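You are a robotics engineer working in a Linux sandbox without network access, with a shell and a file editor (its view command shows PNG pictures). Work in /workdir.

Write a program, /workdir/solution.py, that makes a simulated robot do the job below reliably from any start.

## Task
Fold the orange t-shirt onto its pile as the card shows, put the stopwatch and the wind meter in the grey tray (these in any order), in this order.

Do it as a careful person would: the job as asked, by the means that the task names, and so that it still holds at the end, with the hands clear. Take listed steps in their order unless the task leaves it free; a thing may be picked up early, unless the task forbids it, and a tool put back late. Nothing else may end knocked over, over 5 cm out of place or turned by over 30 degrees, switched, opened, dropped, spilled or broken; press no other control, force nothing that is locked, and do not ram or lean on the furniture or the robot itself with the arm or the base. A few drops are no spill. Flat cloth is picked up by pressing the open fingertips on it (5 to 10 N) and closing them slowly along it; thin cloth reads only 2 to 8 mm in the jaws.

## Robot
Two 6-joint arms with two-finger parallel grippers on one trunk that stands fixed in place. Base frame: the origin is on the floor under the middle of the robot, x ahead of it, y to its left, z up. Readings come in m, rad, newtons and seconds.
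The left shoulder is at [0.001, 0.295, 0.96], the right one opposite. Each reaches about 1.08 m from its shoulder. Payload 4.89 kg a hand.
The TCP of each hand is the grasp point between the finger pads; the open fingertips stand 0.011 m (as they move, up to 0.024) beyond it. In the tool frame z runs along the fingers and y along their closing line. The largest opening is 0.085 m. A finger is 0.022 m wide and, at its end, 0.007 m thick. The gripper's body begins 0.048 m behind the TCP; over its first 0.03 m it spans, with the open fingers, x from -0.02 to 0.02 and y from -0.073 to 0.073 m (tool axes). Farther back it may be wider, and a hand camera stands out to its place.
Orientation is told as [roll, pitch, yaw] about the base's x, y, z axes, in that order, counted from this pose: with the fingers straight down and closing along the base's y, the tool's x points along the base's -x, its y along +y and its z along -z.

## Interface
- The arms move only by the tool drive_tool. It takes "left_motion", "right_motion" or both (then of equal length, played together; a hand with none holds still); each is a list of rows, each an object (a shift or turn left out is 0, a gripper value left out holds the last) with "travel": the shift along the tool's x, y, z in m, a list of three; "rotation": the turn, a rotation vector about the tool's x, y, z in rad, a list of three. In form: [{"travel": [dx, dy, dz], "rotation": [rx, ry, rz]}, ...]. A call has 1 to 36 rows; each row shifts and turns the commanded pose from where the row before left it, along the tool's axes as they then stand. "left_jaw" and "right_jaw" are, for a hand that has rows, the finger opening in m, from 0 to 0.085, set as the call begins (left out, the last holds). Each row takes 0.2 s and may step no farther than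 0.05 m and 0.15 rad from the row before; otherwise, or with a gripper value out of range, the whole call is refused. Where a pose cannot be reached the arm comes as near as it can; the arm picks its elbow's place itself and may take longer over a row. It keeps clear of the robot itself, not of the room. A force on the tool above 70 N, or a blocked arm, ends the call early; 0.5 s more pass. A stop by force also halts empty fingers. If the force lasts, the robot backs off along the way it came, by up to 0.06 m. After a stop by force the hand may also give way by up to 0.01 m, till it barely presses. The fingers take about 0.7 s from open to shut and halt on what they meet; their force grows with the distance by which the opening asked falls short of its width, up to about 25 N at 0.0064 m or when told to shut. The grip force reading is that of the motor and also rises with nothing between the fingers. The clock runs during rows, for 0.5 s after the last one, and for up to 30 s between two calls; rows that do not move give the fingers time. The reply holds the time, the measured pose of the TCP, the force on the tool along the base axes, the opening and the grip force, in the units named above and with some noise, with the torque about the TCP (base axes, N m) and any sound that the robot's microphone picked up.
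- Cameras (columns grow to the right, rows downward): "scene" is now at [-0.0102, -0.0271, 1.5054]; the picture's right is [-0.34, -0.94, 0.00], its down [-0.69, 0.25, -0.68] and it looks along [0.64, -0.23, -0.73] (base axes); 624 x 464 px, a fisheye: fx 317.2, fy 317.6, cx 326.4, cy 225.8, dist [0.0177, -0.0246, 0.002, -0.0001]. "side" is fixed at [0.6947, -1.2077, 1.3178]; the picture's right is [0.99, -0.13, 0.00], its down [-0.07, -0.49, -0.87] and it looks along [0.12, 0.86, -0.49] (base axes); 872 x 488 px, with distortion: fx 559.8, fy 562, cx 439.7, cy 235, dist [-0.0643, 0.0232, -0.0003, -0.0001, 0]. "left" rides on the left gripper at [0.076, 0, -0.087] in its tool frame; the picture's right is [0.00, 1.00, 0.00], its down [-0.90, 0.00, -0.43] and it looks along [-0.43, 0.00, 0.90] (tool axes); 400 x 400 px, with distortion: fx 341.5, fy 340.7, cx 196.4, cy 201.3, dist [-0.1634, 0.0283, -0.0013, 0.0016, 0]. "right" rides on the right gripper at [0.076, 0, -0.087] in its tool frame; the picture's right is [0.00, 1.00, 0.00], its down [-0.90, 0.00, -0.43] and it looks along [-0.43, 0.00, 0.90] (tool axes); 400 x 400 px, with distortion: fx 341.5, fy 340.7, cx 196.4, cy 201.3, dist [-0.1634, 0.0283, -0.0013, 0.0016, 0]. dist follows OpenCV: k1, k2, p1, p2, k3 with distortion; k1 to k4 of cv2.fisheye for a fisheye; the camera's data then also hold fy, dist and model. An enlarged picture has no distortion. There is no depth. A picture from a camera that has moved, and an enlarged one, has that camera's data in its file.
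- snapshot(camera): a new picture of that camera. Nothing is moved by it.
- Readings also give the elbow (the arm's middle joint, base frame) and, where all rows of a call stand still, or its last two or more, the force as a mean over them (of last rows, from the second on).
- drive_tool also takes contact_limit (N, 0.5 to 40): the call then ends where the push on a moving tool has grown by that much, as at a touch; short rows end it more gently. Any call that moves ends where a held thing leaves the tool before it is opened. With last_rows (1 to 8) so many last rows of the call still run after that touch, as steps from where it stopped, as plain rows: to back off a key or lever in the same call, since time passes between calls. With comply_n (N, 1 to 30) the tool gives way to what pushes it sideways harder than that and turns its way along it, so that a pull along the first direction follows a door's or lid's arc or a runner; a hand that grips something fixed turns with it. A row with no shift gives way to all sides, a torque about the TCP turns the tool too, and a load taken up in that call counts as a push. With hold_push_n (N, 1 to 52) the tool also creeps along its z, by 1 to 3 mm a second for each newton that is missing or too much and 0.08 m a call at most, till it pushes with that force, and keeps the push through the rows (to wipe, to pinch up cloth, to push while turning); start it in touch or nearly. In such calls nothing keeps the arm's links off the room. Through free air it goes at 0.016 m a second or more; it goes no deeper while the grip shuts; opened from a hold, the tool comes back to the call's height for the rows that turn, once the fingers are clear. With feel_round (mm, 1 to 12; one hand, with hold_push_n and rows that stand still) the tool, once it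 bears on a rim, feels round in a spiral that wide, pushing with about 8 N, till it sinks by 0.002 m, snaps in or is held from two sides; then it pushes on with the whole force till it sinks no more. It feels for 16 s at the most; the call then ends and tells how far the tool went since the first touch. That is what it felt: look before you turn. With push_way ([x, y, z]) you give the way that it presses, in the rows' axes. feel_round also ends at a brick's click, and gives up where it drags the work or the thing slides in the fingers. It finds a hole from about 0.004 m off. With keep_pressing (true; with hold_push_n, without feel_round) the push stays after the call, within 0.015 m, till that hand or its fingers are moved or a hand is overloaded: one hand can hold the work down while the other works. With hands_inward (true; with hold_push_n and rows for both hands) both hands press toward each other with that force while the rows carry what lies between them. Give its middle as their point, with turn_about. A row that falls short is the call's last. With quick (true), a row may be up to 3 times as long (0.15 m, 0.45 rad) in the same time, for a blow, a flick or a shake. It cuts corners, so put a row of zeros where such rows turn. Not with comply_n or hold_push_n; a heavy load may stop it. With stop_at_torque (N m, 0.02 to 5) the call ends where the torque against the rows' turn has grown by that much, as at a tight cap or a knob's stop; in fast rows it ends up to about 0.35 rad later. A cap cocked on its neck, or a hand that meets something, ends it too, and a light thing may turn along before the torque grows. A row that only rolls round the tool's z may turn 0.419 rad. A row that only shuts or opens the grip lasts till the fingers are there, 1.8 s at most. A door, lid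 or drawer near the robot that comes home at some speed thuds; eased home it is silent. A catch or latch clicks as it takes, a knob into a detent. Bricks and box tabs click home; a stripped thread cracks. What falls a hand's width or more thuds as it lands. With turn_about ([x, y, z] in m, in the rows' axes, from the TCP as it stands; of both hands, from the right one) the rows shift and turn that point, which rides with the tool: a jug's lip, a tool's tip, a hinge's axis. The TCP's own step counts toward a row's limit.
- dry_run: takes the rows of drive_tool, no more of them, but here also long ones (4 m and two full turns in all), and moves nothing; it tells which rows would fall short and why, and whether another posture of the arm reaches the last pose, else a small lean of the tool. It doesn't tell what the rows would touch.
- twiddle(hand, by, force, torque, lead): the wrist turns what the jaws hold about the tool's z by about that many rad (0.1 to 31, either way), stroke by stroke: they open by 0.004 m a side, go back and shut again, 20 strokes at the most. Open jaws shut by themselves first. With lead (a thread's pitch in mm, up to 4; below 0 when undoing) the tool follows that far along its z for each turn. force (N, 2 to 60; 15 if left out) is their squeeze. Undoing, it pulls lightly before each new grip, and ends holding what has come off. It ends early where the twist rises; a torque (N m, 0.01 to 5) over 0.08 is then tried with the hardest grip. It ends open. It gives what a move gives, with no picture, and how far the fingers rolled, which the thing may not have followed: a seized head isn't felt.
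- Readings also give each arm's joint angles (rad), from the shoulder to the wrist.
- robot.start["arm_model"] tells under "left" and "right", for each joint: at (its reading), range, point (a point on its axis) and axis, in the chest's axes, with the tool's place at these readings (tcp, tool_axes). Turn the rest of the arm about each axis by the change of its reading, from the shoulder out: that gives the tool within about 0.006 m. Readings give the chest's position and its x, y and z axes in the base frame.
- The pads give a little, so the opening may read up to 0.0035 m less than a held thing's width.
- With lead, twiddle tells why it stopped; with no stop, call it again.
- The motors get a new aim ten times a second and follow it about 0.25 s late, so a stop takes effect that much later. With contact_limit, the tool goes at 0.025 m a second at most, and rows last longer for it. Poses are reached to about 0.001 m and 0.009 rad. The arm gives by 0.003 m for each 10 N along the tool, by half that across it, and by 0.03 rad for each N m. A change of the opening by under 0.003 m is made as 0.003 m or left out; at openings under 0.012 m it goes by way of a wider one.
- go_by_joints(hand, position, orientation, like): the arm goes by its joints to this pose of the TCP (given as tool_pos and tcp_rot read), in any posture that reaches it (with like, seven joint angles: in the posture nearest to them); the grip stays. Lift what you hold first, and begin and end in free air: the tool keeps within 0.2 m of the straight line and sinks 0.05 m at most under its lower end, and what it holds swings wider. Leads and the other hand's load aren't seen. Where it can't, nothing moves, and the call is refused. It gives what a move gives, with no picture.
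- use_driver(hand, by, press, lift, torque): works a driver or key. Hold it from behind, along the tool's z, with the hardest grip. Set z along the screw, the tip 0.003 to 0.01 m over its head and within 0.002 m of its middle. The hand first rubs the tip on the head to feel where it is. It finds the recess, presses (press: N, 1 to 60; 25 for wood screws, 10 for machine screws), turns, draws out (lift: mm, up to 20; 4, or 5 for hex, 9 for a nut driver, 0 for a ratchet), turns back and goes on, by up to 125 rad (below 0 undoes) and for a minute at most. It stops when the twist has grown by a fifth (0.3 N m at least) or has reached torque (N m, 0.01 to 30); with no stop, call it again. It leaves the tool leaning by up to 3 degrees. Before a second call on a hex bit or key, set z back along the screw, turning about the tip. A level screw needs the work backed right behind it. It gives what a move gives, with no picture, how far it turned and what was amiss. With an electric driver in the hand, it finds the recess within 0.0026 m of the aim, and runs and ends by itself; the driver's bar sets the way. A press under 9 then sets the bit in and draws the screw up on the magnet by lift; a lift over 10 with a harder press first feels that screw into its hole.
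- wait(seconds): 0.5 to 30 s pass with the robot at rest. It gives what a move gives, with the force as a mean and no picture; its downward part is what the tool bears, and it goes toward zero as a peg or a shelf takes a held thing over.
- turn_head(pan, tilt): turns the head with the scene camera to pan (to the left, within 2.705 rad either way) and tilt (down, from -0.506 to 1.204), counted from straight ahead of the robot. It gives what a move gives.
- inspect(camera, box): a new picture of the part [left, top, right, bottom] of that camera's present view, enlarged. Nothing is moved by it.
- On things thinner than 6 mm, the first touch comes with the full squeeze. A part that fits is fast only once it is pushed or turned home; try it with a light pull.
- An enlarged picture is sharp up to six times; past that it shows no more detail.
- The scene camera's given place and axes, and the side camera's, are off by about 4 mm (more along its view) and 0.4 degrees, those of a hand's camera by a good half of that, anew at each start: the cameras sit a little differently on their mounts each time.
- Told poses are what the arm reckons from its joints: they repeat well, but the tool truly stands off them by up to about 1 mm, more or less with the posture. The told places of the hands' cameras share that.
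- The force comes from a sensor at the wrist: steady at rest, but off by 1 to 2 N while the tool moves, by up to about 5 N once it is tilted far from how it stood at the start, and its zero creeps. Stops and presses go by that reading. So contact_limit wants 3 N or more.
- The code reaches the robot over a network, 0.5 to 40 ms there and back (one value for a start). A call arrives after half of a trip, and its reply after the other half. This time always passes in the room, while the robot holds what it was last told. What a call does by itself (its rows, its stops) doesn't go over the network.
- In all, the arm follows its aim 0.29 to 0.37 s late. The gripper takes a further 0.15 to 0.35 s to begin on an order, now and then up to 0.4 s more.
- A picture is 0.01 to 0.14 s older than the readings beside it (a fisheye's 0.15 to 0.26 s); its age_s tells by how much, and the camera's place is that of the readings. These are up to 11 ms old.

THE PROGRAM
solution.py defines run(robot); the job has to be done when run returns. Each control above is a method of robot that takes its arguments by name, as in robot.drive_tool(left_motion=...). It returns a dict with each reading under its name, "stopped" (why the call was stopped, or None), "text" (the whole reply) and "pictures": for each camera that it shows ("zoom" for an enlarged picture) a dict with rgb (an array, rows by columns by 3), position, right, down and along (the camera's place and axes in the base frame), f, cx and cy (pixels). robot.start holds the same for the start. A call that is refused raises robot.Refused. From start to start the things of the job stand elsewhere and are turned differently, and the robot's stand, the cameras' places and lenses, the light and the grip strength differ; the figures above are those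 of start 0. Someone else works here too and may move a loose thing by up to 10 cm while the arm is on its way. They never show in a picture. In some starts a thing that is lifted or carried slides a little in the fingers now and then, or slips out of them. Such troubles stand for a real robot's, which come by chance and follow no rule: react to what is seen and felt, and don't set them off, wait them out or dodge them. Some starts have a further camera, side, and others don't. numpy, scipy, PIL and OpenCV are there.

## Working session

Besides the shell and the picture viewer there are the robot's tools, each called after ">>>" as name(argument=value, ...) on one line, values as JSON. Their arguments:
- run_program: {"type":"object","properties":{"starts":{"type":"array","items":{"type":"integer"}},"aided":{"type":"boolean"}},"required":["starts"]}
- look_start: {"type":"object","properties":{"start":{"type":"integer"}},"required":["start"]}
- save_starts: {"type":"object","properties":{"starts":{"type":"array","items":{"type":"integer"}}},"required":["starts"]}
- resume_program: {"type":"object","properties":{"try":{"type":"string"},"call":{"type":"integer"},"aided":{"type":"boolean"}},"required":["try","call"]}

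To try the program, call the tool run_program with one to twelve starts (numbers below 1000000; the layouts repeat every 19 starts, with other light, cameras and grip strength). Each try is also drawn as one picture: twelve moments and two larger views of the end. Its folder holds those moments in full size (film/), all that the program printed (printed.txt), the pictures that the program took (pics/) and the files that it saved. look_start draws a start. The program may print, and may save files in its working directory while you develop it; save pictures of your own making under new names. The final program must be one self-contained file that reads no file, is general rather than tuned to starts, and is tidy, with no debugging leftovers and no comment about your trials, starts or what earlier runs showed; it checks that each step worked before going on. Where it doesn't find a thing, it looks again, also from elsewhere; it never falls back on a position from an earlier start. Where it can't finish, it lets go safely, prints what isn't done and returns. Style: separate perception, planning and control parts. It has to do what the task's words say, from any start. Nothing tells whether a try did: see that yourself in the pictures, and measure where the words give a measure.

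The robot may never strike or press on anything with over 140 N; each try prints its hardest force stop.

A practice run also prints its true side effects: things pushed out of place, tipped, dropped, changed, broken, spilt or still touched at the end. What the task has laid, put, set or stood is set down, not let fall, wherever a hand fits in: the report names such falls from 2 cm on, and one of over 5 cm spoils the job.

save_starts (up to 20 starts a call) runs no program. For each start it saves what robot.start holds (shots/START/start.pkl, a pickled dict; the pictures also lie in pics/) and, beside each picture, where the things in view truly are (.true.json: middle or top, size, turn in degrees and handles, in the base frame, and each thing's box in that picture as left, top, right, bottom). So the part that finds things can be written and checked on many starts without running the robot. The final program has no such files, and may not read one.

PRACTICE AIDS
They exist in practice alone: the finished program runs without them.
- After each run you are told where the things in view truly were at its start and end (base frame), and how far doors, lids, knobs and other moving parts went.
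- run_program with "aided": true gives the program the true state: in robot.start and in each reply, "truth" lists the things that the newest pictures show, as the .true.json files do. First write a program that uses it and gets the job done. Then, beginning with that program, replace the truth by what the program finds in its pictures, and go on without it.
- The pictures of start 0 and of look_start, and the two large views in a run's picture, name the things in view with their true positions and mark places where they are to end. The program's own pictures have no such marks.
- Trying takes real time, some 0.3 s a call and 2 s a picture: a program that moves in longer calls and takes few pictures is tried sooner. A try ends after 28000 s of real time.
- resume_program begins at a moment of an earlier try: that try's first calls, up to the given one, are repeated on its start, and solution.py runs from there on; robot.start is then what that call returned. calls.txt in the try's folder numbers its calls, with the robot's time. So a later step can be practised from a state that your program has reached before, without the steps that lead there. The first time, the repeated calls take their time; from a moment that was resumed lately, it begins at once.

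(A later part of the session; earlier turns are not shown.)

```bash
cd /workdir; sed -n 271,520p src/c_plan.py
```

```text
    """Whether a straight push from behind brings the pile home."""
    return abs(home.local(pile.origin)[1]) < 0.009 and abs(wrap(pile.angle - home.angle)) < 0.1


def half_span(name):
    return np.hypot(*SIZES[name][:2]) / 2


def elbow_room(points, shirt, home, layout):
    """How far points lie outside the room that the folding takes."""
    lanes = [shirt.toward(layout.strip, share).outside(points, SIZES[SHIRT][0], FOLD_WIDTH) - 0.05
             for share in np.linspace(0, 1, 5)]
    lanes += [frame.outside(points, *SIZES[PILE][:2]) - 0.13 for frame in slide_way(home, layout.pile)]
    return np.min(lanes, 0)


def free_spot(view, free, passable, start, size, arm):
    """The nearest place in easy reach with `size` of free table all round it and a straight way to it."""
    spots = view.points[(view.space(free) > size) & (np.abs(distance(view.points, arm.base) - 0.65) < 0.21)]
    spots = spots[np.argsort(distance(spots, start.origin))]
    lines = start.origin + (spots - start.origin)[:, None] * np.linspace(0, 1, 30)[:, None]
    way = view.space(passable)
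    clear = way[view.cells(lines)].min(-1) > min(size, way[view.cells(start.origin)]) - 0.02
    if clear.any():
        return Frame([*spots[clear][0][:2], start.origin[2]], start.angle)


def pushed(wall, offset, length):
    """Shift (ahead, left) and turn of the pile in its own frame when it is pushed by `length`.

    The push goes at the angle `wall` from its ahead, and `offset` to the left of its middle.
    """
    turn = -length * offset / PILE_SPIN
    chord = length * np.sinc(turn / 2 / np.pi)
    return chord * np.cos(wall + turn / 2), chord * np.sin(wall + turn / 2), turn


def pushes(pile, home, clearance, lining_up):
    """The best push against each wall, the best first: what it gains, its wall, its offset and the pile's way.

    While lining up, only the turn and the sideways miss count, and the pile
    keeps behind its home. No push brings it nearer to what it might hit.
    """
    offsets, lengths = np.linspace(-0.065, 0.065, 53), np.arange(0, 0.26, 0.002)
    body = Frame([0, 0, 0], 0).grid(*SIZES[PILE][:2], 5)
    found = []
    for wall in (0, np.pi / 2, -np.pi / 2):
        ahead, left, turn = (a[..., None] for a in pushed(wall, offsets[:, None], lengths))
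        middle, way = pile.at(ahead, left), direction(pile.angle + turn)
        room = clearance(middle[..., None, :] + body[:, :1] * way + body[:, 1:2] * left_of(way))
        crowded = np.maximum(0.03 * lining_up - room, 0).sum(-1)
        barred = np.maximum.accumulate(crowded > np.minimum.accumulate(crowded, -1) + 0.02, -1)
        x, y = np.moveaxis(home.local(middle), -1, 0)
        twist = wrap(pile.angle + turn[..., 0] - home.angle)
        if lining_up:
            misses = 0.5 * np.abs(twist) + 0.5 * np.abs(y) + 3 * np.maximum(x + 0.04 + 0.1 * np.abs(twist), 0)
        else:
            misses = np.sqrt(0.5 * x**2 + y**2 + (0.2 * twist) ** 2) + 3 * np.maximum(x, 0)
        i, j = np.unravel_index((misses + 10 * barred + 0.01 * lengths).argmin(), misses.shape)
        steps = [pile.moved(*pushed(wall, offsets[i], length)) for length in np.linspace(0, lengths[j], 6)]
        found.append((misses[0, 0] - misses[i, j], wall, offsets[i], steps))
    return sorted(found, key=lambda push: -push[0])


def plan_push(arms, hand, wall, offset, way):
    """The narrow sides of the open fingers come down behind a wall of the pile and push it along its way."""
    frames = [f.moved(turn=wall) for f in way]
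    back, aside, low = -(SIZES[PILE][wall != 0] + FINGER_WIDTH) / 2, np.clip(offset, -0.045, 0.045), 0.0055
    tips = [frames[0].at(back - 0.025, aside, height) for height in (0.03, low)] + [f.at(back, aside, low) for f in frames]
    tips += [frames[-1].at(back - 0.02, aside, low + 0.005), frames[-1].at(back - 0.025, aside, 0.1)]
    track = Track(tips, [f.ahead for f in frames[:1] * 2 + frames + frames[-1:] * 2], 0, 0.22, 30, 3)
    return fit_tilts(arms, {hand: track}, {hand: 1}, way[0].origin[2] + 0.008, 0, 40)


def next_push(arms, hand, pile, home, clearance):
    """The plan of the most useful push that the hand can make, and where it leaves the pile; None if there is none."""
    for lining_up in (False,) if in_line(pile, home) else (True, False):
        for gain, wall, offset, way in pushes(pile, home, clearance, lining_up):
            plan = plan_push(arms, hand, wall, offset, way)
            landing = Frame(plan.tips[hand][0], pile.angle + wall).grid(0.03, 0.11)
            if gain > 0.004 and plan.slack > -0.004 and (wall == 0 or clearance(landing).min() > 0):
                return plan, way[-1]


def plan_slide(arms, hand, way):
    """The open fingertips press on the middle of the pile and take it along its way."""
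    tips = [f.at(0, 0, SIZES[PILE][2]) for f in way]
    choices = [({hand: Track(tips, direction([f.angle + turn for f in way]), 0, 0, 30, 0.4)}, hand) for turn in (0, np.pi / 2)]
    return best_plan(arms, choices, way[0].origin[2] + 0.01, len(way))


def grips(name, start, goal, pile):
    """Ways to hold a thing, each a frame between the fingers at the start and one at the goal.

    The tray is held by a wall away from the pile, the wind meter across its
    body and the stopwatch across its case, beside the buttons.
    """
    if name == TRAY:
        ends = start, goal.facing(start.angle, np.pi / 2)
        pairs = [[f.moved(turn=k * np.pi / 2).moved(0, (SIZES[TRAY][0] - TRAY_WALL) / 2) for f in ends] for k in range(4)]
        return sorted(pairs, key=lambda pair: -min(pile.outside(f.origin, *SIZES[PILE][:2]) for f in pair))[:3]
    starts = [start.moved(turn=turn) for turn in ((0,) if name == WIND_METER else (0, 0.3, -0.3))]
    return [(grip, goal.facing(grip.angle, np.pi)) for grip in starts]


def plan_carry(arms, hand, name, start, goal, pile):
    """A level way to the goal, round the near side of the pile, with the handiest grip and a steady tilt."""
    choices = []
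    for first, last in grips(name, start, goal, pile):
        way = [first.toward(last, share) for share in np.linspace(0, 1, 3 + int(distance(first.origin, last.origin) / 0.05))]
        tips = np.array([f.origin for f in way])
        for _ in range(0 if name == TRAY else 30):
            tips[1:-1] -= 0.01 * (pile.outside(tips[1:-1], *SIZES[PILE][:2]) < 0.085)[:, None] * pile.ahead
        choices.append(({hand: Track(tips, [f.ahead for f in way], 0, 0, 1.0, 0.4, (30, 30))}, hand))
    return best_plan(arms, choices, start.origin[2], 0)


def carry_heights(points, things):
    """How high a small thing is carried at each point: just off the table, and just over the things it passes."""
    heights = [(frame.outside(points, *SIZES[name][:2]) < 0.11) * (SIZES[name][2] + 0.011) for name, frame in things.items()]
    return np.max(heights, 0, initial=0.014)


def in_tray(tray, name, frame):
    """Whether the thing named lies within the tray's walls."""
    length, width = SIZES[name][:2] if name == WIND_METER else 0.7 * np.array(SIZES[name][:2])
    return np.abs(tray.local(frame.grid(length, width, 2))).max() < SIZES[TRAY][0] / 2 - TRAY_WALL + 0.003


def wind_meter_place(tray, pile):
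    """The wind meter lies along a wall, with just room for a finger."""
    return tray.facing(pile.angle, np.pi / 2).moved(0, 0.029)


def stopwatch_place(tray, wind_meter):
    """The roomiest place beside the wind meter, and the room that the stopwatch leaves there."""
    spots = tray.grid(0.08, 0.08, 41)
    room = np.minimum(SIZES[TRAY][0] / 2 - TRAY_WALL - np.abs(tray.local(spots)).max(-1),
                      wind_meter.outside(spots, *SIZES[WIND_METER][:2]))
    best = np.argmax(room - 0.2 * distance(spots, tray.origin))
    return Frame(spots[best], wind_meter.angle + np.pi / 2), room[best] - SIZES[STOPWATCH][0] / 2


def subdivide(start, keys, step, turn):
    """Equally long lists of poses, one for each hand, with small steps between them."""
    poses, now = {h: [] for h in keys}, dict(start)
    for targets in zip(*keys.values()):
        goal = dict(zip(keys, targets))
        spin = {h: Rotation.from_matrix(now[h][1].T @ goal[h][1]).as_rotvec() for h in keys}
        size = max(max(np.linalg.norm(goal[h][0] - now[h][0]) / step, np.linalg.norm(spin[h]) / turn) for h in keys)
        count = max(1, int(np.ceil(size)))
        for h in keys:
            for share in np.arange(1, count + 1) / count:
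                poses[h].append((now[h][0] + share * (goal[h][0] - now[h][0]),
                                 now[h][1] @ Rotation.from_rotvec(share * spin[h]).as_matrix()))
        now = goal
    return poses


def rest_pose(arm):
    """A pose high up and out to the side, clear of the work and of the head's view."""
    outward = direction(1.2 * np.sign(arm.base[1]))
    return arm.base + 0.42 * outward + 0.2 * UP, grip_frame(outward)


def glide(arm, start, goal, level):
    """Poses from start to goal: straight, but round the shoulder, above `level`, the wrist turning the way it can."""
    def split(axes):
        axis = np.cross(-UP, axes[:, 2])
        swing = axis / max(np.linalg.norm(axis), 1e-9) * np.arccos(np.clip(-axes[2, 2], -1, 1))
        return swing, heading(-Rotation.from_rotvec(-swing).apply(axes[:, 0]))

    share = np.linspace(0, 1, 11)[:, None]
    before = goal[0] + goal[1][:, 2] * max(level - goal[0][2], 0) / min(goal[1][2, 2], -0.7)
    ends = np.array([start[0], before])
    (near, far), (first, last) = distance(ends, arm.base), heading(ends - arm.base)
    sweep, along = np.clip(abs(last - first), 1e-3, 3), share[:, 0]
    out = np.sin(sweep) / (np.sin((1 - along) * sweep) / near + np.sin(along * sweep) / far)
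    out, angle = np.maximum(out, min(near, far, 0.45)), first + along * (last - first)
    height = np.interp(along, [0, 1], np.maximum(ends[:, 2], level))
    (swing0, twist0), (swing1, twist1) = split(start[1]), split(goal[1])
    swings = Rotation.from_rotvec(swing0 + share * (swing1 - swing0))
    options = []
    for extra in (0, -2 * np.pi, 2 * np.pi):
        twists = Rotation.from_rotvec((twist0 + share * (wrap(twist1 - twist0) + extra)) * UP)
        axes = (swings * twists).as_matrix() @ TOOL_DOWN
        points = flat(arm.base) + out[:, None] * direction(angle) + np.outer(height, UP)
        for _ in range(3):
            state = arm.solve(points, axes)
            points -= np.maximum(0.008 - state["reach"], 0)[:, None] * direction(angle)
            points += np.maximum(-state["room"], 0)[:, None] * (direction(angle) + UP)
        options.append((np.abs(np.unwrap(state["roll"])).max(), points, axes))
    _, points, axes = min(options, key=lambda option: option[0])
    return list(zip(points, axes)) + [goal]


def free_ways(arms, now, goals, rests, level):
    """Ways to `goals` on which the arms keep apart: together, in turn, or by way of their `rests`."""
    def schedule(stages):
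        ways, at = {h: [] for h in HANDS}, dict(now)
        for stage in stages:
            moves = {h: glide(arms[h], at[h], pose, level) for h, pose in stage.items()}
            count = len(next(iter(moves.values())))
            for h in HANDS:
                ways[h] += moves.get(h, [at[h]] * count)
            at.update(stage)
        dense = subdivide(now, ways, 0.04, 0.2)
        states = [arms[h].solve(*map(np.array, zip(*dense[h]))) for h in HANDS]
        moving = {h: ways[h] for h in HANDS if any(h in stage for stage in stages)}
        return gap(*states).min(), moving

    orders = [[goals]]
    if len(goals) == 2:
        orders += [[{h: goals[h]}, {other(h): goals[other(h)]}] for h in HANDS]
        orders += [[{h: rests[h]}, {other(h): goals[other(h)]}, {h: goals[h]}] for h in HANDS]
    orders.append([{h: rests[h] for h in goals}, goals])
    clear = min(ARM_GAP - 0.006, gap(*(arms[h].solve(*now[h]) for h in HANDS)) - 0.003)
    best = (0.018, None)
    for order in orders:
        least, ways = schedule(order)
        if least >= clear:
            return ways
        best = max(best, (least, ways), key=lambda option: option[0])
    return best[1]


def view_pose(arm, state, centre, height, along=None):
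    """A pose from which the hand's camera sees `centre` from `height` above, clear of the fingers.

    With `along`, the picture's rows run that way.
    """
    out = heading(centre - arm.base)
    if along is None:
        yaws = out + np.radians(np.arange(-90, 91, 15))
    else:
        yaws = heading(along) + np.radians([-100, -90, -80, 80, 90, 100])
    yaw, lean, pitch = (a.ravel() for a in np.meshgrid(yaws, *[np.radians(np.arange(-45, 46, 5))] * 2))
    axes = grip_frame(direction(yaw), lean, pitch)
    sight = axes @ unit([-0.28, 0, 0.96])
    points = centre + sight * height / sight[:, 2:] - axes @ CAMERA_PLACE
    solved = arm.solve(points, axes)
    cost = (np.arccos(-sight[:, 2]) + 0.04 * np.abs(solved["roll"] - state["roll"])
            + 50 * np.maximum(0.02 - np.minimum(solved["reach"], solved["room"]), 0)
            + 10 * np.maximum(np.abs(solved["roll"]) - arm.roll_limit, 0))
    best = np.argmin(cost)
    return points[best], axes[best]
```

```bash
cd /workdir; cat src/d_ctrl.py
```

```text
# --------------------------------------------------------------------------
# Control
# --------------------------------------------------------------------------

STILL_ROW = {"travel": [0, 0, 0], "rotation": [0, 0, 0]}
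MOST_ROWS = 36
SHUT = 0.0
USUAL_TABLE = 0.75               # the table's height until it has been touched


class Hands:
    """Moves the two arms and keeps their latest readings."""

    def __init__(self, robot):
        self.robot = robot
        self.readings = robot.start
        chest = np.array(robot.start["chest position"])
        self.arms = {h: Arm(robot.start["arm_model"][h], chest) for h in HANDS}
        self.rests = {h: rest_pose(self.arms[h]) for h in HANDS}
        self.jaws = dict.fromkeys(HANDS, WIDE_OPEN)
        self.table = USUAL_TABLE

    def pose(self, hand):
        axes = Rotation.from_euler("xyz", self.readings[hand + "_tcp_rot"]).as_matrix() @ TOOL_DOWN
        return np.array(self.readings[hand + "_tool_pos"], float), axes

    def opening(self, hand):
        return self.readings[hand + "_opening"]

    def tip(self, hand):
        p, axes = self.pose(hand)
        return p + tip_length(self.opening(hand)) * axes[:, 2]

    def holds(self, hand):
        return self.jaws[hand] == SHUT and self.opening(hand) > 0.0015 and self.readings[hand + "_grasp_force"] > 8

    def drive(self, rows, jaws, **options):
        """One call of drive_tool; gives the reason why it was stopped, if it was."""
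        self.jaws.update(jaws)
        options.update({h + "_motion": rows[h] for h in rows})
        options.update({h + "_jaw": float(jaws[h]) for h in jaws})
        self.readings = self.robot.drive_tool(**options)
        return self.readings.get("stopped")

    def set_jaws(self, jaws, rows=1, **options):
        self.drive({h: [STILL_ROW] * rows for h in jaws}, jaws, **options)

    def follow(self, keys, step=0.04, turn=0.13, jaws=(), rest=0, **options):
        """Pass through the poses `keys` of each hand; tells whether no touch and no lost grip stopped the way."""
        last = {h: self.pose(h) for h in keys}
        poses = {h: way + way[-1:] * rest for h, way in subdivide(last, keys, step, turn).items()}
        while all(poses.values()):
            rows = {h: [{"travel": (axes.T @ (q - p)).tolist(),
                         "rotation": Rotation.from_matrix(axes.T @ next_axes).as_rotvec().tolist()}
                        for (p, axes), (q, next_axes) in zip([last[h]] + way, way[:MOST_ROWS])] for h, way in poses.items()}
            stopped = self.drive(rows, dict(jaws), **options)
            if stopped:
                alarm = re.search(r"row (\d+).*left the tool", stopped)
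                if not alarm or any(self.jaws[h] == SHUT and not self.holds(h) for h in keys):
                    return False
                last = {h: self.pose(h) for h in keys}
                poses = subdivide(last, {h: way[int(alarm[1]):] for h, way in poses.items()}, step, turn)
            else:
                last = {h: way[:MOST_ROWS][-1] for h, way in poses.items()}
                poses = {h: way[MOST_ROWS:] for h, way in poses.items()}
        return True

    def rise(self, hands, height):
        self.follow({h: [shifted(self.pose(h), height * UP)] for h in hands})

    def travel(self, goals, jaws=(), holding=()):
        """Bring hands to `goals`, well above the table; an idle hand goes to rest."""
        now = {h: self.pose(h) for h in HANDS}
        goals = {h: goals.get(h, self.rests[h]) for h in HANDS if h not in holding}
        ways = (free_ways(self.arms, now, goals, self.rests, self.table + 0.13)
                or free_ways(self.arms, now, goals, self.rests, self.table + 0.06))
        if ways is None:
            raise Trouble("the arms are in each other's way")
        arrived = self.follow(ways, 0.049, 0.145, {**dict.fromkeys(ways, WIDE_OPEN), **dict(jaws)}, rest=1)
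        if not arrived or any(np.linalg.norm(self.pose(h)[0] - goals[h][0]) > 0.03 for h in goals):
            raise Trouble("an arm did not get where it was sent")

    def rest(self):
        self.travel({})

    def touch_table(self, hand, spot):
        """Measure the table's height with the open fingertips."""
        pose = standing(spot, grip_frame(unit(flat(spot - self.arms[hand].base))), WIDE_OPEN)
        self.travel({hand: shifted(pose, 0.05 * UP)})
        if self.follow({hand: [shifted(pose, -0.05 * UP)]}, 0.004, contact_limit=4):
            raise Trouble("the table is not where it seemed to be")
        self.table = self.tip(hand)[2]
        self.rise([hand], 0.04)

    def pinch(self, aims, opening, thickness, holding=()):
        """Press the open fingertips on cloth of this thickness at each (point, axes) and close them along it."""
        poses = {h: standing(point + thickness * UP, axes, opening) for h, (point, axes) in aims.items()}
        self.travel({h: shifted(poses[h], 0.015 * UP) for h in poses}, dict.fromkeys(poses, opening), holding)
        self.follow({h: [poses[h]] for h in poses})
        self.set_jaws(dict.fromkeys(poses, SHUT), 2, hold_push_n=6)
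        for force in (8, 10):
            missed = [h for h in poses if not self.holds(h) or self.opening(h) < thickness - 0.0012]
            if missed:
                self.set_jaws(dict.fromkeys(missed, opening))
                self.follow({h: [poses[h]] for h in missed})
                self.set_jaws(dict.fromkeys(missed, opening), 4, hold_push_n=force)
                self.set_jaws(dict.fromkeys(missed, SHUT), 2, hold_push_n=force)
        if not all(map(self.holds, poses)):
            raise Trouble("the cloth does not come up between the fingers")

    def pinch_both(self, plan, opening, thickness):
        """The two pinches that begin a plan: at once, or the first hand leaning aside for the second."""
        first, second = plan.first, other(plan.first)
        aims = {h: (plan.tips[h][0], plan.axes[h][int(h == second)]) for h in HANDS}
        if gap(*(self.arms[h].solve(*tip_pose(*aims[h])) for h in HANDS)) > ARM_GAP - 0.004:
            self.pinch(aims, opening, thickness)
            return
        self.pinch({first: aims[first]}, opening, thickness)
        self.follow({first: [standing(plan.tips[first][1] + (thickness + 0.005) * UP, plan.axes[first][1], SHUT)]})
        self.pinch({second: aims[second]}, opening, thickness, [first])

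    def lay_cloth(self, plan, stages, release):
        """Take the pinched cloth through a plan, in stages of (last key, step, rows of rest), and slip out of it."""
        begin = 2
        for end, step, rest in stages:
            if not self.follow(plan.poses(begin, end), step, rest=rest) or not all(map(self.holds, HANDS)):
                raise Trouble("the shirt slipped from a hand or caught on something")
            begin = end
        self.set_jaws(dict.fromkeys(HANDS, release))
        self.follow(plan.poses(begin), 0.025)

    def slide(self, hand, plan):
        """Press on a thing with the open fingertips and take it along the plan's way."""
        opening, force = 0.08, 15
        poses = [standing(*key, opening) for key in zip(plan.tips[hand], plan.axes[hand])]
        self.travel({hand: shifted(poses[0], 0.02 * UP)}, {hand: opening})
        self.follow({hand: poses[:1]}, 0.01)
        self.set_jaws({hand: opening}, 5, hold_push_n=force)
        sunk = (self.pose(hand)[0] - poses[0][0]) * UP
        if abs(sunk[2]) < 0.015:
            self.follow({hand: [shifted(pose, sunk) for pose in poses[1:]]}, 0.02, 0.09, hold_push_n=force)
        self.follow({hand: [shifted(self.pose(hand), 0.06 * UP)]}, jaws={hand: WIDE_OPEN})

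    def push(self, hand, plan):
        """Come down behind a thing, push it along the plan's way and draw back."""
        poses = plan.poses(0, None, WIDE_OPEN)[hand]
        self.travel({hand: shifted(poses[0], 0.07 * UP)})
        if self.follow({hand: poses[:2]}, 0.02, contact_limit=8):
            if self.follow({hand: poses[2:-2]}, 0.02, 0.07, contact_limit=15):
                self.follow({hand: poses[-2:]})
                return
        self.rise([hand], 0.09)

    def take(self, hand, pose, width, opening):
        """Come down along the fingers to `pose` and grip; tells whether something of this width is held."""
        self.follow({hand: [shifted(pose, -0.03 * pose[1][:, 2])]}, jaws={hand: opening})
        if self.follow({hand: [pose]}, 0.01, contact_limit=5):
            self.set_jaws({hand: SHUT}, 2)
            if self.holds(hand) and abs(self.opening(hand) - width) < 0.008:
                return True
        self.release(hand, opening)
        return False

    def lower(self, hand, pose):
        """Lower what is held till it touches; tells whether it did so at about `pose`."""
        free = self.follow({hand: [shifted(pose, -0.008 * UP)]}, 0.004, contact_limit=4)
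        return not free and self.holds(hand) and self.pose(hand)[0][2] < pose[0][2] + 0.011

    def release(self, hand, opening):
        """Open the fingers and draw them out along themselves."""
        self.set_jaws({hand: opening})
        p, axes = self.pose(hand)
        self.follow({hand: [(p - 0.06 * axes[:, 2], axes)]}, 0.03)

    def let_go(self):
        """Lower whatever is held onto the table, open the fingers and lift them clear."""
        held = list(filter(self.holds, HANDS))
        if held:
            height = min(self.tip(h)[2] for h in held) - self.table - 0.004
            self.follow({h: [shifted(self.pose(h), -height * UP)] for h in held}, 0.02, contact_limit=5)
            self.set_jaws({h: min(self.opening(h) + 0.02, WIDE_OPEN) for h in held})
            self.rise(held, 0.08)


class Eyes:
    """Aims the cameras, keeps a map of the table and searches it."""

    LOOKS = {SHIRT: (0.6, 0.4, 0.002), PILE: (0.4, 0.22, 0.0015), TRAY: (0.35, 0.15, 0.001),
             STOPWATCH: (0.3, 0.15, 0.001), WIND_METER: (0.3, 0.15, 0.001)}      # height, half the side, cell

    def __init__(self, hands):
        self.hands, self.arms = hands, hands.arms
        self.map = None

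    def snapshot(self, camera):
        picture = dict(self.hands.robot.snapshot(camera=camera)["pictures"][camera])
        picture["arms"] = np.vstack([self.arms[h].spheres(*self.hands.pose(h)) for h in HANDS])
        return picture

    def survey(self):
        """Draw a new map of the table from the head's camera, with the hands out of its way."""
        self.hands.rest()
        self.map = TopView([0.55, 0, self.hands.table + 0.005], 1.35, 0.005, [])
        for pan in (-0.8, 0, 0.8):
            self.hands.robot.turn_head(pan=pan, tilt=0.8)
            self.map.add(self.snapshot("scene"))

    def picture_of(self, point, height, hand=None, along=None):
        """A picture from a hand's camera, taken from straight above `point` if it can be."""
        hand = hand or handiest(self.arms, [point])
        arm = self.arms[hand]
        self.hands.travel({hand: view_pose(arm, arm.solve(*self.hands.pose(hand)), point, height, along)})
        picture = self.snapshot(hand)
        self.map.add(picture)
        return picture

    def view_of(self, name, point, picture, raised=0.0):
        """What a picture shows round `point`, at the height of the named thing's top."""
        return TopView([*point[:2], self.hands.table + SIZES[name][2] + raised], *self.LOOKS[name][1:], [picture])

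    def look(self, name, point, hand=None, along=None, raised=0.0):
        top = np.array([*point[:2], self.hands.table + SIZES[name][2]])
        return self.view_of(name, point, self.picture_of(top, self.LOOKS[name][0], hand, along), raised)

    def reach(self):
        """How far each cell of the map lies from the nearer shoulder."""
        return np.min([distance(self.map.points, arm.base) for arm in self.arms.values()], 0)

    def explore(self, near):
        """Look with a hand at the nearest patch by the table that the map does not show; tells whether there was one."""
        view = self.map
        table = view.space(view.bare()) > 0.04
        hidden = (view.space(~view.seen) > 0.03) & (view.space(~table) < 0.14) & (np.abs(self.reach() - 0.68) < 0.3)
        spots = view.points[hidden]
        if len(spots):
            self.picture_of(spots[distance(spots, near).argmin()], 0.55)
        return len(spots) > 0

    def likely_places(self, name, guess):
        """Where to look for a thing: at `guess`, then wherever a map hints at it."""
        if guess:
            yield guess.origin
            self.survey()
        ruled_out = self.reach() > 1.2
        for _ in range(8):
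            place = glimpse(name, self.map.without(ruled_out))
            if place is not None:
                yield place
                ruled_out |= distance(self.map.points, place) < half_span(name)
            elif not self.explore(guess.origin if guess else self.map.centre):
                return

    def locate(self, name, guess, hand=None, raised=0.0):
        """The frame of the thing named, on the table's top, from a close look that has it near its middle."""
        for place in self.likely_places(name, guess):
            for _ in range(3):
                view = self.look(name, place, hand, guess.ahead if guess and name == SHIRT else None, raised)
                frame = find(name, view)
                if frame and distance(frame.origin, place) < 0.05:
                    return Frame([*frame.origin[:2], self.hands.table], frame.angle)
                last, place = place, frame.origin if frame else glimpse(name, view)
                if place is None or distance(place, last) < 0.01:
                    break
        raise Trouble(f"the {name} is not to be found")
```

```bash
cd /workdir; cat src/e_job.py; cat src/z_dev.py
```

```text
# --------------------------------------------------------------------------
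# The job
# --------------------------------------------------------------------------

class Job:
    """The steps of the job, each checked before the next."""

    def __init__(self, robot):
        self.hands = Hands(robot)
        self.eyes = Eyes(self.hands)
        self.arms = self.hands.arms
        self.at = {}             # where each thing on the table was last seen
        self.homes = {}          # where the things belong that are moved aside for the folding
        self.table_top = False   # the cells of the map that are known to be table
        self.packet = 0.0        # how far the folded shirt raises the pile's outline
        self.undone = ["folding the t-shirt onto its pile", "putting the wind meter in the tray",
                       "putting the stopwatch in the tray"]

    def do(self):
        self.look_over()
        layout = choose_layout(self.arms, self.at[SHIRT], self.at[PILE], self.clearance(self.at))
        self.make_room(layout)
        strip, width = self.fold_sides(layout)
        self.fold_onto_pile(self.fetch_pile(layout, strip, width))
        self.undone.pop(0)
        self.put_back()
        for name in (WIND_METER, STOPWATCH):
            self.stow(name)
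            self.undone.pop(0)
        self.hands.rest()

    def give_up(self, trouble):
        """Let go, tidy up as far as can be and tell what is left."""
        print("Stopped because", trouble)
        for step in (self.hands.let_go, self.put_back, self.hands.rest):
            try:
                step()
            except (Trouble, self.hands.robot.Refused) as further:
                print("While tidying up:", further)
        print("Not done:", "; ".join(self.undone + [f"putting the {name} back" for name in self.homes]))

    def places(self, names):
        return {name: self.at[name] for name in names if name in self.at}

    def see(self, name, hand=None):
        self.at[name] = self.eyes.locate(name, self.at.get(name), hand, self.packet * (name == PILE))
        return self.at[name]

    def free(self, movable):
        """The cells of the map that are bare table, or will be once the things `movable` are gone."""
        view = self.eyes.map
        self.table_top = self.table_top | view.bare() | footprints(view.points, self.at, 0.012)
        staying = footprints(view.points, self.places(set(SIZES) - set(movable)), 0.02)
        return view.morph(self.table_top, cv2.MORPH_CLOSE, 0.035) & ~staying

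    def clearance(self, movable):
        """A function that tells how far points lie inside such table, or (below 0) outside it."""
        view, free = self.eyes.map, self.free(movable)
        depth = view.space(free) - view.space(~free)
        return lambda points: depth[view.cells(points)]

    def spot(self, start, size, hand, allowed, passable):
        """The nearest free spot for the hand among the cells `allowed`, with a way to it over the things `passable`."""
        for _ in range(5):
            place = free_spot(self.eyes.map, self.free(()) & allowed, self.free(passable), start, size, self.arms[hand])
            if place:
                return place
            if not self.eyes.explore(self.at[TRAY].origin):
                break
        raise Trouble("there is no free place on the table")

    def look_over(self):
        """Find all the things, and the table's height."""
        self.hands.follow({h: [shifted(self.hands.pose(h), max(self.hands.table + 0.39 - self.hands.pose(h)[0][2], 0) * UP)]
                           for h in HANDS})
        self.eyes.survey()
        for name in (SHIRT, STOPWATCH, WIND_METER, PILE, TRAY):
            self.see(name)
        hand = handiest(self.arms, [self.at[PILE].origin])
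        self.hands.touch_table(hand, self.spot(self.at[TRAY], 0.07, hand, True, self.at).origin)
        self.at = {name: Frame([*f.origin[:2], self.hands.table], f.angle) for name, f in self.at.items()}

    def make_room(self, layout):
        """Move aside what stands in the way of the folding."""
        needed = self.at[SHIRT], self.at[PILE], layout
        allowed = elbow_room(self.eyes.map.points, *needed) > 0
        for name in (TRAY, WIND_METER, STOPWATCH):
            if elbow_room(self.at[name].origin, *needed) < half_span(name):
                hand = handiest(self.arms, [self.at[name].origin])
                size, passable = (half_span(name), [TRAY]) if name == TRAY else (half_span(name) + 0.02, self.at)
                spot = self.spot(self.at[name], size, hand, allowed, passable)
                if name == TRAY:
                    self.homes[TRAY] = self.at[TRAY]
                self.move(name, spot, 0.025)

    def fold_sides(self, layout):
        """Fold both sides and sleeves to the shirt's back; gives the strip's frame and width."""
        shirt = self.see(SHIRT)
        for _ in range(3):
            plan = plan_sides_in(self.arms, shirt, layout.strip, layout.side, layout.hem_hand)
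            if plan.slack < -0.008:
                raise Trouble("the shirt lies out of reach")
            self.hands.pinch_both(plan, SIDE_OPENING, SIZES[SHIRT][2])
            self.hands.lay_cloth(plan, [(8, 0.04, 2), (12, 0.03, 0), (16, 0.025, 0)], 0.018)
            self.at.pop(SHIRT, None)
            view = self.eyes.look(SHIRT, layout.strip.origin, along=layout.strip.ahead, raised=0.004)
            strip, length, width, excess = measure_fold(view, layout.strip.angle)
            strip.origin[2] = self.hands.table
            if abs(length - SIZES[SHIRT][0]) < 0.04 and abs(width - 0.2) < 0.025 and excess < 0.025:
                return strip, width
            shirt = strip.moved(0, layout.side * ((width - FOLD_WIDTH) / 2 - 0.006))
        raise Trouble("the shirt's sides do not stay folded in")

    def fetch_pile(self, layout, strip, width):
        """Slide the pile to where both hands reach it; gives the plan for laying the shirt on it there."""
        hand = handiest(self.arms, [self.at[PILE].origin])
        pile = self.homes[PILE] = self.see(PILE, hand)
        for _ in range(3):
            self.hands.slide(hand, plan_slide(self.arms, hand, slide_way(pile, pile.toward(layout.pile, 1.05))))
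            self.at[PILE] = layout.pile
            pile = self.see(PILE, hand)
            plan = plan_halving(self.arms, strip, width, pile, layout.edges)
            if plan.slack > -0.004 and distance(pile.origin, layout.pile.origin) < 0.04:
                return plan
        raise Trouble("the pile does not come within reach of both hands")

    def fold_onto_pile(self, plan):
        """Fold the strip in half, hem underneath, onto the pile, and measure the packet."""
        self.hands.pinch_both(plan, CROSS_OPENING, 2 * SIZES[SHIRT][2])
        self.hands.lay_cloth(plan, [(3, 0.025, 0), (8, 0.035, 3), (14, 0.025, 0)], 0.024)
        self.packet, pile = 0.017, self.at[PILE]
        frame, length, width, excess = measure_fold(self.eyes.look(PILE, pile.origin, raised=self.packet), pile.angle)
        if max(length - SIZES[PILE][0], width - SIZES[PILE][1]) > 0.04 or excess > 0.025:
            raise Trouble(f"the shirt lies untidily on the pile, {length:.2f} by {width:.2f} m")

    def put_back(self):
        """Bring the pile and the tray back to where they stood."""
        if PILE in self.homes:
            self.push_pile(self.homes[PILE])
            del self.homes[PILE]
        if TRAY in self.homes:
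            self.move(TRAY, self.homes[TRAY], 0.015)
            del self.homes[TRAY]

    def push_pile(self, home):
        """Push the pile home by its walls, so that nothing presses on the shirt."""
        hand = handiest(self.arms, [home.origin])
        for _ in range(10):
            if in_line(self.at[PILE], home) and abs(home.local(self.at[PILE].origin)[0]) < 0.006:
                return
            push = next_push(self.arms, hand, self.at[PILE], home, self.clearance([PILE]))
            if push is None:
                break
            plan, self.at[PILE] = push
            self.hands.push(hand, plan)
            self.see(PILE, hand)
        if distance(self.at[PILE].origin, home.origin) > 0.04 or abs(wrap(self.at[PILE].angle - home.angle)) > 0.3:
            raise Trouble("the pile does not go back to its place")

    def move(self, name, goal, tolerance):
        """Carry a thing to a place on the table."""
        hand = handiest(self.arms, [self.at[name].origin, goal.origin])
        for _ in range(6):
            if distance(self.see(name, hand).origin, goal.origin) < tolerance:
                return
            self.carry(name, goal, hand)
        raise Trouble(f"the {name} could not be moved")

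    def stow(self, name):
        """Put the wind meter in the tray, or after it the stopwatch."""
        for _ in range(7):
            hand = handiest(self.arms, [self.at[name].origin, self.at[TRAY].origin])
            tray, thing = self.see(TRAY, hand), self.see(name, hand)
            beside, spare = stopwatch_place(tray, self.at[WIND_METER])
            if in_tray(tray, name, thing) and (name == STOPWATCH or spare > 0.001):
                return
            goal = beside if name == STOPWATCH else wind_meter_place(tray, self.at[PILE])
            if distance(thing.origin, self.arms[hand].base) > 0.93:
                goal = self.spot(thing, half_span(name) + 0.02, hand, True, self.at)
            self.carry(name, goal, hand)
        raise Trouble(f"the {name} does not get into the tray")

    def ground(self, point):
        """How far above the table a small thing lies at this point."""
        return TRAY_FLOOR * footprints(point, self.places((SHIRT, TRAY)), 0.0)

    def approach(self, name, goal, hand, width):
        """Hover over a thing and follow it if it has moved; gives the plan and the poses for carrying it."""
        for _ in range(3):
            start = self.at[name]
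            plan = plan_carry(self.arms, hand, name, start, goal, self.at[PILE])
            if plan.slack < -0.008:
                raise Trouble(f"the {name} lies out of reach")
            tips = plan.tips[hand] + (0.012 if name == TRAY else 0.003) * UP
            poses = [standing(tip, axes, width) for tip, axes in zip(tips, plan.axes[hand])]
            self.hands.travel({hand: shifted(poses[0], -0.11 * poses[0][1][:, 2])})
            if name == TRAY:
                return plan, poses
            seen = find(name, self.eyes.view_of(name, start.origin, self.eyes.snapshot(hand), self.ground(start.origin)))
            if seen is None:
                break
            if distance(seen.origin, start.origin) < 0.006:
                return plan, poses
            self.at[name] = Frame([*seen.origin[:2], self.hands.table], seen.angle)
        return None, None

    def carry(self, name, goal, hand):
        """One try at taking a thing to `goal`, low over the table; the caller looks where it has ended."""
        hands, width = self.hands, TRAY_WALL if name == TRAY else SIZES[name][1]
        plan, poses = self.approach(name, goal, hand, width)
        if plan is None:
            return
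        first, last = (shifted(poses[k], self.ground(plan.tips[hand][k]) * (name != TRAY) * UP) for k in (0, -1))
        if not hands.take(hand, first, width, width + 0.026):
            return
        opening = 0.03 if name == TRAY else width + 0.006
        things = self.places({TRAY, STOPWATCH, WIND_METER} - {name})
        heights = np.full(len(poses), 0.006) if name == TRAY else carry_heights(plan.tips[hand], things)
        way = [shifted(pose, height * UP) for pose, height in zip(poses, heights)]
        if hands.follow({hand: way}, 0.03, rest=1) and hands.holds(hand):
            if name != TRAY:
                last = self.aim(name, hand, last, heights[-1])
                hands.follow({hand: [(np.array([*last[0][:2], way[-1][0][2]]), last[1])]})
            if hands.lower(hand, last):
                self.at[name] = goal
                hands.release(hand, opening)
                return
            if hands.holds(hand):
                hands.follow({hand: way[::-1]}, 0.03)
        if hands.holds(hand):
            hands.follow({hand: [shifted(hands.pose(hand), -0.05 * UP)]}, 0.004, contact_limit=4)
        offset = flat(self.at[name].origin - plan.tips[hand][0])
        self.at[name] = Frame([*(hands.tip(hand) + offset)[:2], hands.table], self.at[name].angle)
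        hands.release(hand, opening)

    def aim(self, name, hand, pose, height):
        """The pose for setting a thing down, allowing for how it lies in the fingers."""
        grip = Frame(self.hands.tip(hand), heading(left_of(pose[1][:, 1])))
        view = self.eyes.view_of(name, grip.origin, self.eyes.snapshot(hand), height)
        return shifted(pose, -place_in_hand(view, name, grip) * grip.ahead)


def run(robot):
    job = Job(robot)
    try:
        job.do()
    except (Trouble, robot.Refused) as trouble:
        job.give_up(trouble)


import builtins, time, sys, traceback, pickle
_log=open('log.txt','w'); _t0=time.time(); _n=[0]; _J=[]; _T={}; _U=[]; _P=[]
def log(*a): builtins.print(*a,file=_log,flush=True)
def print(*a): builtins.print(*a); log('PRINT',*a)
def fu(F):
    if F is None: return None
    if not _U: return [*F.origin[:2].round(3).tolist(),round(np.degrees(F.angle))]
    return [*_U[0].local(F.origin).round(3).tolist(),round(np.degrees(wrap(F.angle-_U[0].angle)))]
def _truth(r):
    N={'folded orange t-shirt':PILE,'open day tray':TRAY,'stopwatch':STOPWATCH,'wind meter':WIND_METER}; _T.clear()
    for t in r.get('truth') or []:
        if 'centre' not in t: continue
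        if t['name'] in N:
            n=N[t['name']]
            if n==PILE and t['centre'][2]<0.76: n='low'
            _T[n]=Frame(t['centre'],np.radians(t['yaw']+90))
        elif t['name']=='orange t-shirt': _T['cloth']=t
def _wrap():
    g=globals(); d=Hands.drive
    def drive(s,rows,jaws,**o):
        r=d(s,rows,jaws,**o); l=s.readings; f=sys._getframe(1); names=[]
        while f and len(names)<3:
            if f.f_code.co_name not in('follow','drive','w'): names.append(f.f_code.co_name)
            f=f.f_back
        log('<'.join(names[:2]),'t=%.1f r=%.0f'%(l['time_s'],time.time()-_t0),*['|%s %s F%s op %.4f g %.0f'%(h[0],np.round(l[h+'_tool_pos'],3).tolist(),l[h+'_force'],l[h+'_opening'],l[h+'_grasp_force']) for h in rows],[(k,str(v)[:130]) for k,v in l.items() if 'short' in k or 'sound' in k or (k=='stopped' and v)] or '')
        return r
    Hands.drive=drive
    def after(obj,name,fn):
        o=obj[name] if isinstance(obj,dict) else getattr(obj,name)
        def w(*a,**k):
            t=time.process_time(); r=o(*a,**k)
            try: fn(r,a,time.process_time()-t)
            except Exception: log(traceback.format_exc())
            return r
        if isinstance(obj,dict): obj[name]=w
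        else: setattr(obj,name,w)
    def save(v,tag,mark=None):
        _n[0]+=1; im=(v.rgb*220).clip(0,255).astype('u1')[...,::-1].copy()
        if mark is not None:
            F,L,W=mark; i,j=v.cells(np.array([F.at(a*L/2,b*W/2) for a,b in((-1,-1),(-1,1),(1,1),(1,0),(1.3,0),(1,0),(1,-1))])); cv2.polylines(im,[np.stack([j,i],-1).astype('i4')],True,(255,0,0),1)
        cv2.imwrite('m_%02d_%s.png'%(_n[0],tag.replace(' ','')),im)
    def found(r,a,t):
        n,v=a
        if n==SHIRT and r and not _U: _U.append(r.moved(-0.854))
        e=''
        if r and n in _T:
            T=_T[n]; q=r.facing(T.angle,{TRAY:np.pi/2,WIND_METER:np.pi}.get(n,2*np.pi)); e='err %s %.0f'%((1000*(q.origin-T.origin)[:2]).round(),np.degrees(wrap(q.angle-T.angle)))
            if n==PILE: e+=' top %s low %s'%(fu(T),fu(_T.get('low')))
        log('FOUND',n,fu(r),e,'m_%02d'%(_n[0]+1)); save(v,n,r and (r,*SIZES[n][:2]))
        if n==PILE: cloth()
    def cloth():
        if 'cloth' in _T and PILE in _T and _T['cloth']['top_z']>0.79:
            t=_T['cloth']; P=_T[PILE]; log('TRUE  top %.3f'%(t['top_z']-0.781),(1000*P.local(t['centre'])).round(),[[*(1000*P.local(c)).round().astype(int).tolist(),round(1000*(c[2]-0.781))] for c in t['own_corners']+[t['neck']]])
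    def measured(r,a,t): log('FOLD ',fu(r[0]),'L %.3f W %.3f out %.3f'%r[1:],'m_%02d'%(_n[0]+1)); save(a[0],'fold',r[:3]); cloth()
    after(g,'find',found); after(g,'measure_fold',measured)
    after(g,'glimpse',lambda r,a,t:log('GLIMPSE',a[0],r if r is None else fu(Frame(r,0))[:2],'cpu %.1f'%t))
    def inhand(r,a,t): log('INHAND %.4f'%r,'true %.4f'%a[2].local(_T[a[1]].origin)[0] if a[1] in _T else '','m_%02d'%(_n[0]+1)); save(a[0],'hand',(a[2],*SIZES[a[1]][:2]))
    after(g,'place_in_hand',inhand)
    for n in('plan_slide','plan_carry','plan_halving','plan_sides_in'):
        after(g,n,lambda p,a,t,n=n:log('plan',n,'cost %.2f slack %.3f'%(p.cost,p.slack),p.flips,p.first,'cpu %.1f'%t))
    after(g,'choose_layout',lambda L,a,t:log('LAYOUT',fu(L.strip),L.side,L.hem_hand,fu(L.pile),L.edges,'cpu %.0f'%t))
    def spot(r,a,t):
        log('SPOT ',fu(r)); v=copy.copy(a[0]); v.rgb=v.rgb*np.where(a[1][...,None],[0.7,1,0.7],np.where(a[2][...,None],[0.7,0.7,1],1)); save(v,'map',r and (r,2*a[4],2*a[4]))
    after(g,'free_spot',spot)
    after(g,'plan_push',lambda p,a,t:log('PUSH  wall %.1f off %.3f to'%a[2:4],fu(a[4][-1]),'slack %.3f'%p.slack))
    after(Hands,'touch_table',lambda r,a,t:log('TABLE %.4f'%a[0].table))
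    after(Eyes,'snapshot',lambda r,a,t:_P.append(r))
_wrap()
class _R:
    def __init__(s,r): s.r=r
    def __getattr__(s,n): return getattr(s.r,n)
    def snapshot(s,camera):
        r=s.r.snapshot(camera=camera); _truth(r); return r
_run=run
def run(robot):
    try: _run(_R(robot))
    except Exception: log(traceback.format_exc()); builtins.print('CRASH')
    pickle.dump(_P,open('pics.pkl','wb')); log('END')
```

```bash
cd /workdir; cat tp.py; cat ed.py; cat mock4.py | head -120; ls runs | tail -3
```

```text
import pickle,glob,sys,time
exec(open('src/a_geom.py').read()+open('src/b_see.py').read())
N={'orange t-shirt':SHIRT,'folded orange t-shirt':PILE,'open day tray':TRAY,'stopwatch':STOPWATCH,'wind meter':WIND_METER}
def truth(d):
    T={t['name']:t for t in sorted([t for p in d['pics'] for t in p['truth'] if 'centre' in t],key=lambda t:t['centre'][2])}; o={}
    for n,m in N.items():
        t=T[n]
        if m==SHIRT: c=np.array(t['own_corners']); hem=(c[0]+c[1])/2; o[m]=Frame(hem,heading(np.array(t['neck'])-hem))
        else: o[m]=Frame(t['centre'],np.radians(t['yaw']+90))
    return o
def err(m,T,f):
    if f is None: return 'None'
    f=f.facing(T.angle,{TRAY:np.pi/2,WIND_METER:np.pi}.get(m,2*np.pi)); return '%4.0f%4.0f%4.0f°'%(*1000*T.local(f.origin),np.degrees(wrap(f.angle-T.angle)))
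maps=[]
for f in sorted(glob.glob('runs/02[01]*/data.pkl')):
    d=pickle.load(open(f,'rb')); arms={h:Arm(d['model'][h],np.array(d['chest'])) for h in HANDS}; T=truth(d)
    for p in d['pics']: p['arms']=np.vstack([arms[h].spheres(*p['poses'][h]) for h in HANDS])
    t0=time.time(); M=TopView(T[SHIRT].at(0.2,0,0.008),0.8,0.005,d['pics'][:3]+d['pics'][4:6]*int(abs(T[SHIRT].angle)>0.3))
    t1=time.time(); print(f[5:16],'coarse',' | '.join(err(m,T[m],find(m,M)) for m in T),'t %.1f %.1f'%(t1-t0,time.time()-t1))
    im=(M.rgb*220).clip(0,255).astype('u1'); maps.append(np.hstack([im])[:,:,::-1]); o=[]
    for p in d['pics'][3:-1]:
        m=N[p['tag']]; c=T[m].origin.copy(); c[2]=0.74+SIZES[m][2]
        if m==SHIRT: c=T[m].at(0.25)
        v=TopView(c+[0.004,-0.003,0],*{SHIRT:(0.4,0.002),PILE:(0.22,0.0015),TRAY:(0.15,0.001)}.get(m,(0.15,0.001)),[p]); o.append(err(m,T[m],find(m,v)))
    v=TopView(T[SHIRT].at(0.35,0.79,0.023),0.15,0.001,d['pics'][-1:]); print('plate',find(TRAY,v),end=' '); M.sharpness[distance(M.points,T[TRAY].origin)<0.1]=0; print('second',find(TRAY,M) is None)
    print('            fine  ',' | '.join(o))
cv2.imwrite('/tmp/s.png',np.vstack([np.hstack(maps[i:i+3]) for i in (0,3)]))
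class F:
    def __init__(s,n): s.n='/workdir/src/'+n+'.py'; s.s=open(s.n).read()
    def sub(s,old,new):
        assert s.s.count(old)==1,(s.s.count(old),old); s.s=s.s.replace(old,new); return s
    def span(s,a,b,new):
        i=s.s.index(a); j=s.s.index(b,i) if b else len(s.s); s.s=s.s[:i]+new+s.s[j:]; return s
    def save(s): open(s.n,'w').write(s.s)
"""crude world with drawn pictures, to catch program errors and bad paths before a slow run"""
import os; os.environ['OMP_NUM_THREADS']=os.environ['OPENBLAS_NUM_THREADS']='1'
import sys,time; sys.path.insert(0,'/workdir'); from mock import *
k=int(sys.argv[1]); d='/tmp/m/%d'%k; os.system('rm -rf '+d); os.makedirs(d); os.chdir(d)
exec(compile(open('/workdir/solution.py').read(),'solution.py','exec'),globals())
rng=np.random.default_rng(k+int(os.environ.get('SEED',0)))
class M(Mock):
    def __init__(s,k):
        Mock.__init__(s,k); th={t['name']:t for t in s.start['truth'] if 'centre' in t}; t=th['orange t-shirt']; c=np.array(t['own_corners']); hem=(c[0]+c[1])/2; hem[2]=0.74
        s.U=Frame(hem,heading(np.array(t['neck'])-hem)).moved(-0.609); s.w={SHIRT:s.U.moved(0.854),PILE:s.U.moved(0.97,0.408,0.017),TRAY:s.U.moved(0.72,0.33,0.3)}
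        for n,m in(('stopwatch',STOPWATCH),('wind meter',WIND_METER),('open day tray',TRAY)):
            if n in th: s.w[m]=Frame([*th[n]['centre'][:2],0.74],np.radians(th[n]['yaw']+90))
        s.arms={h:Arm(s.start['arm_model'][h],np.array(s.start['chest position'])) for h in HANDS}; s.held={}; s.strip=None; s.pan=0; s.stage=0; s.w0=dict(s.w)
    def pose(s,h): return np.array(s.st[h+'_tool_pos']),Rot.from_euler('xyz',s.st[h+'_tcp_rot']).as_matrix()@R0
    def tipframe(s,h):
        p,R=s.pose(h); t=p+tip_length(s.st[h+'_opening'])*R[:,2]; return Frame(t,heading(left_of(R[:,1])))
    def turn_head(s,pan,tilt): s.pan=pan; s.st['time_s']+=1.5
    def snapshot(s,camera):
        if camera=='scene':
            eye=np.array([-0.01,0,1.505]); al=direction(s.pan)*np.cos(.82)-UP*np.sin(.82); r=-left_of(direction(s.pan)); W,H,f=624,464,317
        else:
            p,R=s.pose(camera); eye=p+R@CAMERA_PLACE; al=R@unit([-.43,0,.9]); r=R[:,1]; W,H,f=400,400,341
        dn=np.cross(al,r); x,y=np.meshgrid((np.arange(W)-W/2)/f,(np.arange(H)-H/2)/f); pic=dict(position=eye,right=r,down=dn,along=al,f=f,cx=W/2,cy=H/2)
        if camera=='scene': a=np.hypot(x,y)+1e-9; q=np.tan(np.minimum(a,1.5))/a; x,y=x*q,y*q; pic.update(model='fisheye',dist=[0,0,0,0])
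        ray=al+x[...,None]*r+y[...,None]*dn; at=lambda z:eye+ray*((0.74+z-eye[2])/np.minimum(ray[...,2:],-1e-3))
        im=np.zeros((H,W,3))+[110,100,90]; u,v=np.moveaxis(s.U.local(at(0)),-1,0); im[(u>.59)&(u<1.35)&(v>-.58)&(v<1.2)]=230; im[(u>1.13)&(u<1.3)|(u>.87)&(u<1.1)&(v>.55)&(v<.95)]=(60,60,120)
        O=(235,120,40); box=lambda F,z,L,W:F.outside(at(z),L,W)==0
        if s.stage==0: im[footprints(at(.003),{SHIRT:s.w[SHIRT]},0)]=O
        if s.stage==1: im[box(s.strip,.007,.49,.198)]=O
        T=s.w[TRAY]; im[box(T,0,.14,.14)|box(T,.025,.14,.14)]=120; im[box(T,.004,.13,.13)&box(T,.025,.13,.13)]=185
        z={n:0 for n in s.w}
        for h,(n,*_) in s.held.items(): z[n]=s.tipframe(h).origin[2]-0.743
        im[box(s.w[WIND_METER],.019+z[WIND_METER],.1,.04)]=(40,170,60); F=s.w[STOPWATCH]; P=at(.018+z[STOPWATCH]); im[distance(P,F.at(.029))<.005]=20; im[distance(P,F.origin)<.0275]=(230,220,30)
        zz=.041+.017*(s.stage==2); im[box(s.w[PILE],zz,.244,.215)|box(s.w[PILE],0,.244,.215)]=O; im[box(s.w[PILE].moved(-.04),zz,.04,.1)]=230
        pic['rgb']=im.astype('u1'); return {'pictures':{camera:pic}}
    def drive_tool(s,**a):
        hs=[h for h in HANDS if h+'_motion' in a]; n=len(a[hs[0]+'_motion']); assert 0<n<=36; st={}; stopped=None; way={}
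        for h in HANDS:
            p,R=s.pose(h); L=[(p,R)]
            for r in a.get(h+'_motion',[STILL_ROW]*n):
                assert np.linalg.norm(r['travel'])<=.05 and np.linalg.norm(r['rotation'])<=.15
                p=p+R@r['travel'];R=R@Rot.from_rotvec(r['rotation']).as_matrix()
                if 'contact_limit' in a and h in hs and not stopped:
                    low=(p+tip_length(s.st[h+'_opening'])*R[:,2])[2]-tip_sag(R,s.st[h+'_opening'])-(s.held[h][3] if h in s.held else 0)
                    if low<0.7395: stopped='stopped in row 1: touch'; L.append((p+(0.74-low)*UP,R))
                if not stopped: L.append((p,R))
            way[h]=L+L[-1:]*(n+1-len(L)); st[h]=s.arms[h].solve(*map(np.array,zip(*way[h])))
            w=(min(st[h]['reach'].min(),st[h]['room'].min()+0.02),lowest(st[h]).min(),abs(np.unwrap(st[h]['roll'])).max())
            if h in hs and (w[0]<0.004 or w[1]<0.742 or w[2]>3.02): log('WARN',h,np.round(w,3))
        gp=gap(*st.values()).min()
        if gp<0.025: log('WARN gap %.3f'%gp)
        for h in hs:
            if a.get('hold_push_n',0)>=15 and h not in s.held: F=s.tipframe(h); s.held[h]=(PILE,F.local(s.w[PILE].origin),s.w[PILE].angle-F.angle,0)
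            if not a.get('hold_push_n') and s.held.get(h,[0])[0]==PILE: del s.held[h]
            j=a.get(h+'_jaw'); F=s.tipframe(h)
            if j==0 and not s.st[h+'_grasp_force']:
                s.st[h+'_opening']=0; s.st[h+'_grasp_force']=24
                for m in(STOPWATCH,WIND_METER,TRAY):
                    if abs(np.abs(s.w[m].local(F.origin)).max()-.0675*(m==TRAY))<.012:
                        s.st[h+'_opening']=.003 if m==TRAY else SIZES[m][1]; s.held[h]=(m,F.local(s.w[m].origin),s.w[m].angle-F.angle,.012 if m==TRAY else .003); break
                else:
                    if 'hold_push_n' in a: s.st[h+'_opening']=.0035*(s.stage+1); s.cloth=True
            elif j:
                if s.st[h+'_grasp_force'] and h not in s.held and getattr(s,'cloth',0): s.stage+=1; s.cloth=False
                s.st[h+'_opening']=j; s.st[h+'_grasp_force']=0
                if s.held.get(h,[PILE])[0]!=PILE: del s.held[h]
            p,R=way[h][-1]; s.st[h+'_tool_pos']=p.round(4).tolist();s.st[h+'_tcp_rot']=Rot.from_matrix(R@R0).as_euler('xyz').round(3).tolist()
            if h in s.held:
                m,o,t,_=s.held[h]; F=s.tipframe(h).moved(*o,t); s.w[m]=Frame([*F.origin[:2],.74],F.angle)
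                if m in(STOPWATCH,WIND_METER) and n>8 and rng.random()<float(os.environ.get('SLIP',0)):
                    del s.held[h]; s.st[h+'_opening']=0.; stopped='stopped in row %d (left hand): the held thing left the tool'%n; s.w[m]=s.w[m].moved(*rng.normal(0,.01,2),rng.normal(0,.3))
        s.st['time_s']+=0.5+0.2*n; s.st['stopped']=stopped
        return dict(s.st)
m=M(k); _ps=plan_sides_in; _pp=plan_push; _hp=Hands.push
def plan_sides_in(arms,shirt,strip,*a): m.strip=strip; return _ps(arms,shirt,strip,*a)
def plan_push(arms,hand,wall,offset,way): m.way=way; return _pp(arms,hand,wall,offset,way)
def _push(s,h,p):
    _hp(s,h,p); t=wrap(m.way[-1].angle-m.way[0].angle); m.w[PILE]=m.way[-1].moved(*rng.normal(0,.001+.01*abs(t),2),rng.normal(0,.02+.15*abs(t)))
Hands.push=_push
t0=time.time(); run(m); print('WORLD',k,{n:(fu(m.w0[n]),fu(f)) for n,f in m.w.items() if n!=SHIRT},'t %.0f cpu %.0f'%(m.st['time_s'],time.time()-t0))
021_start32
021_start48
021_start54
```

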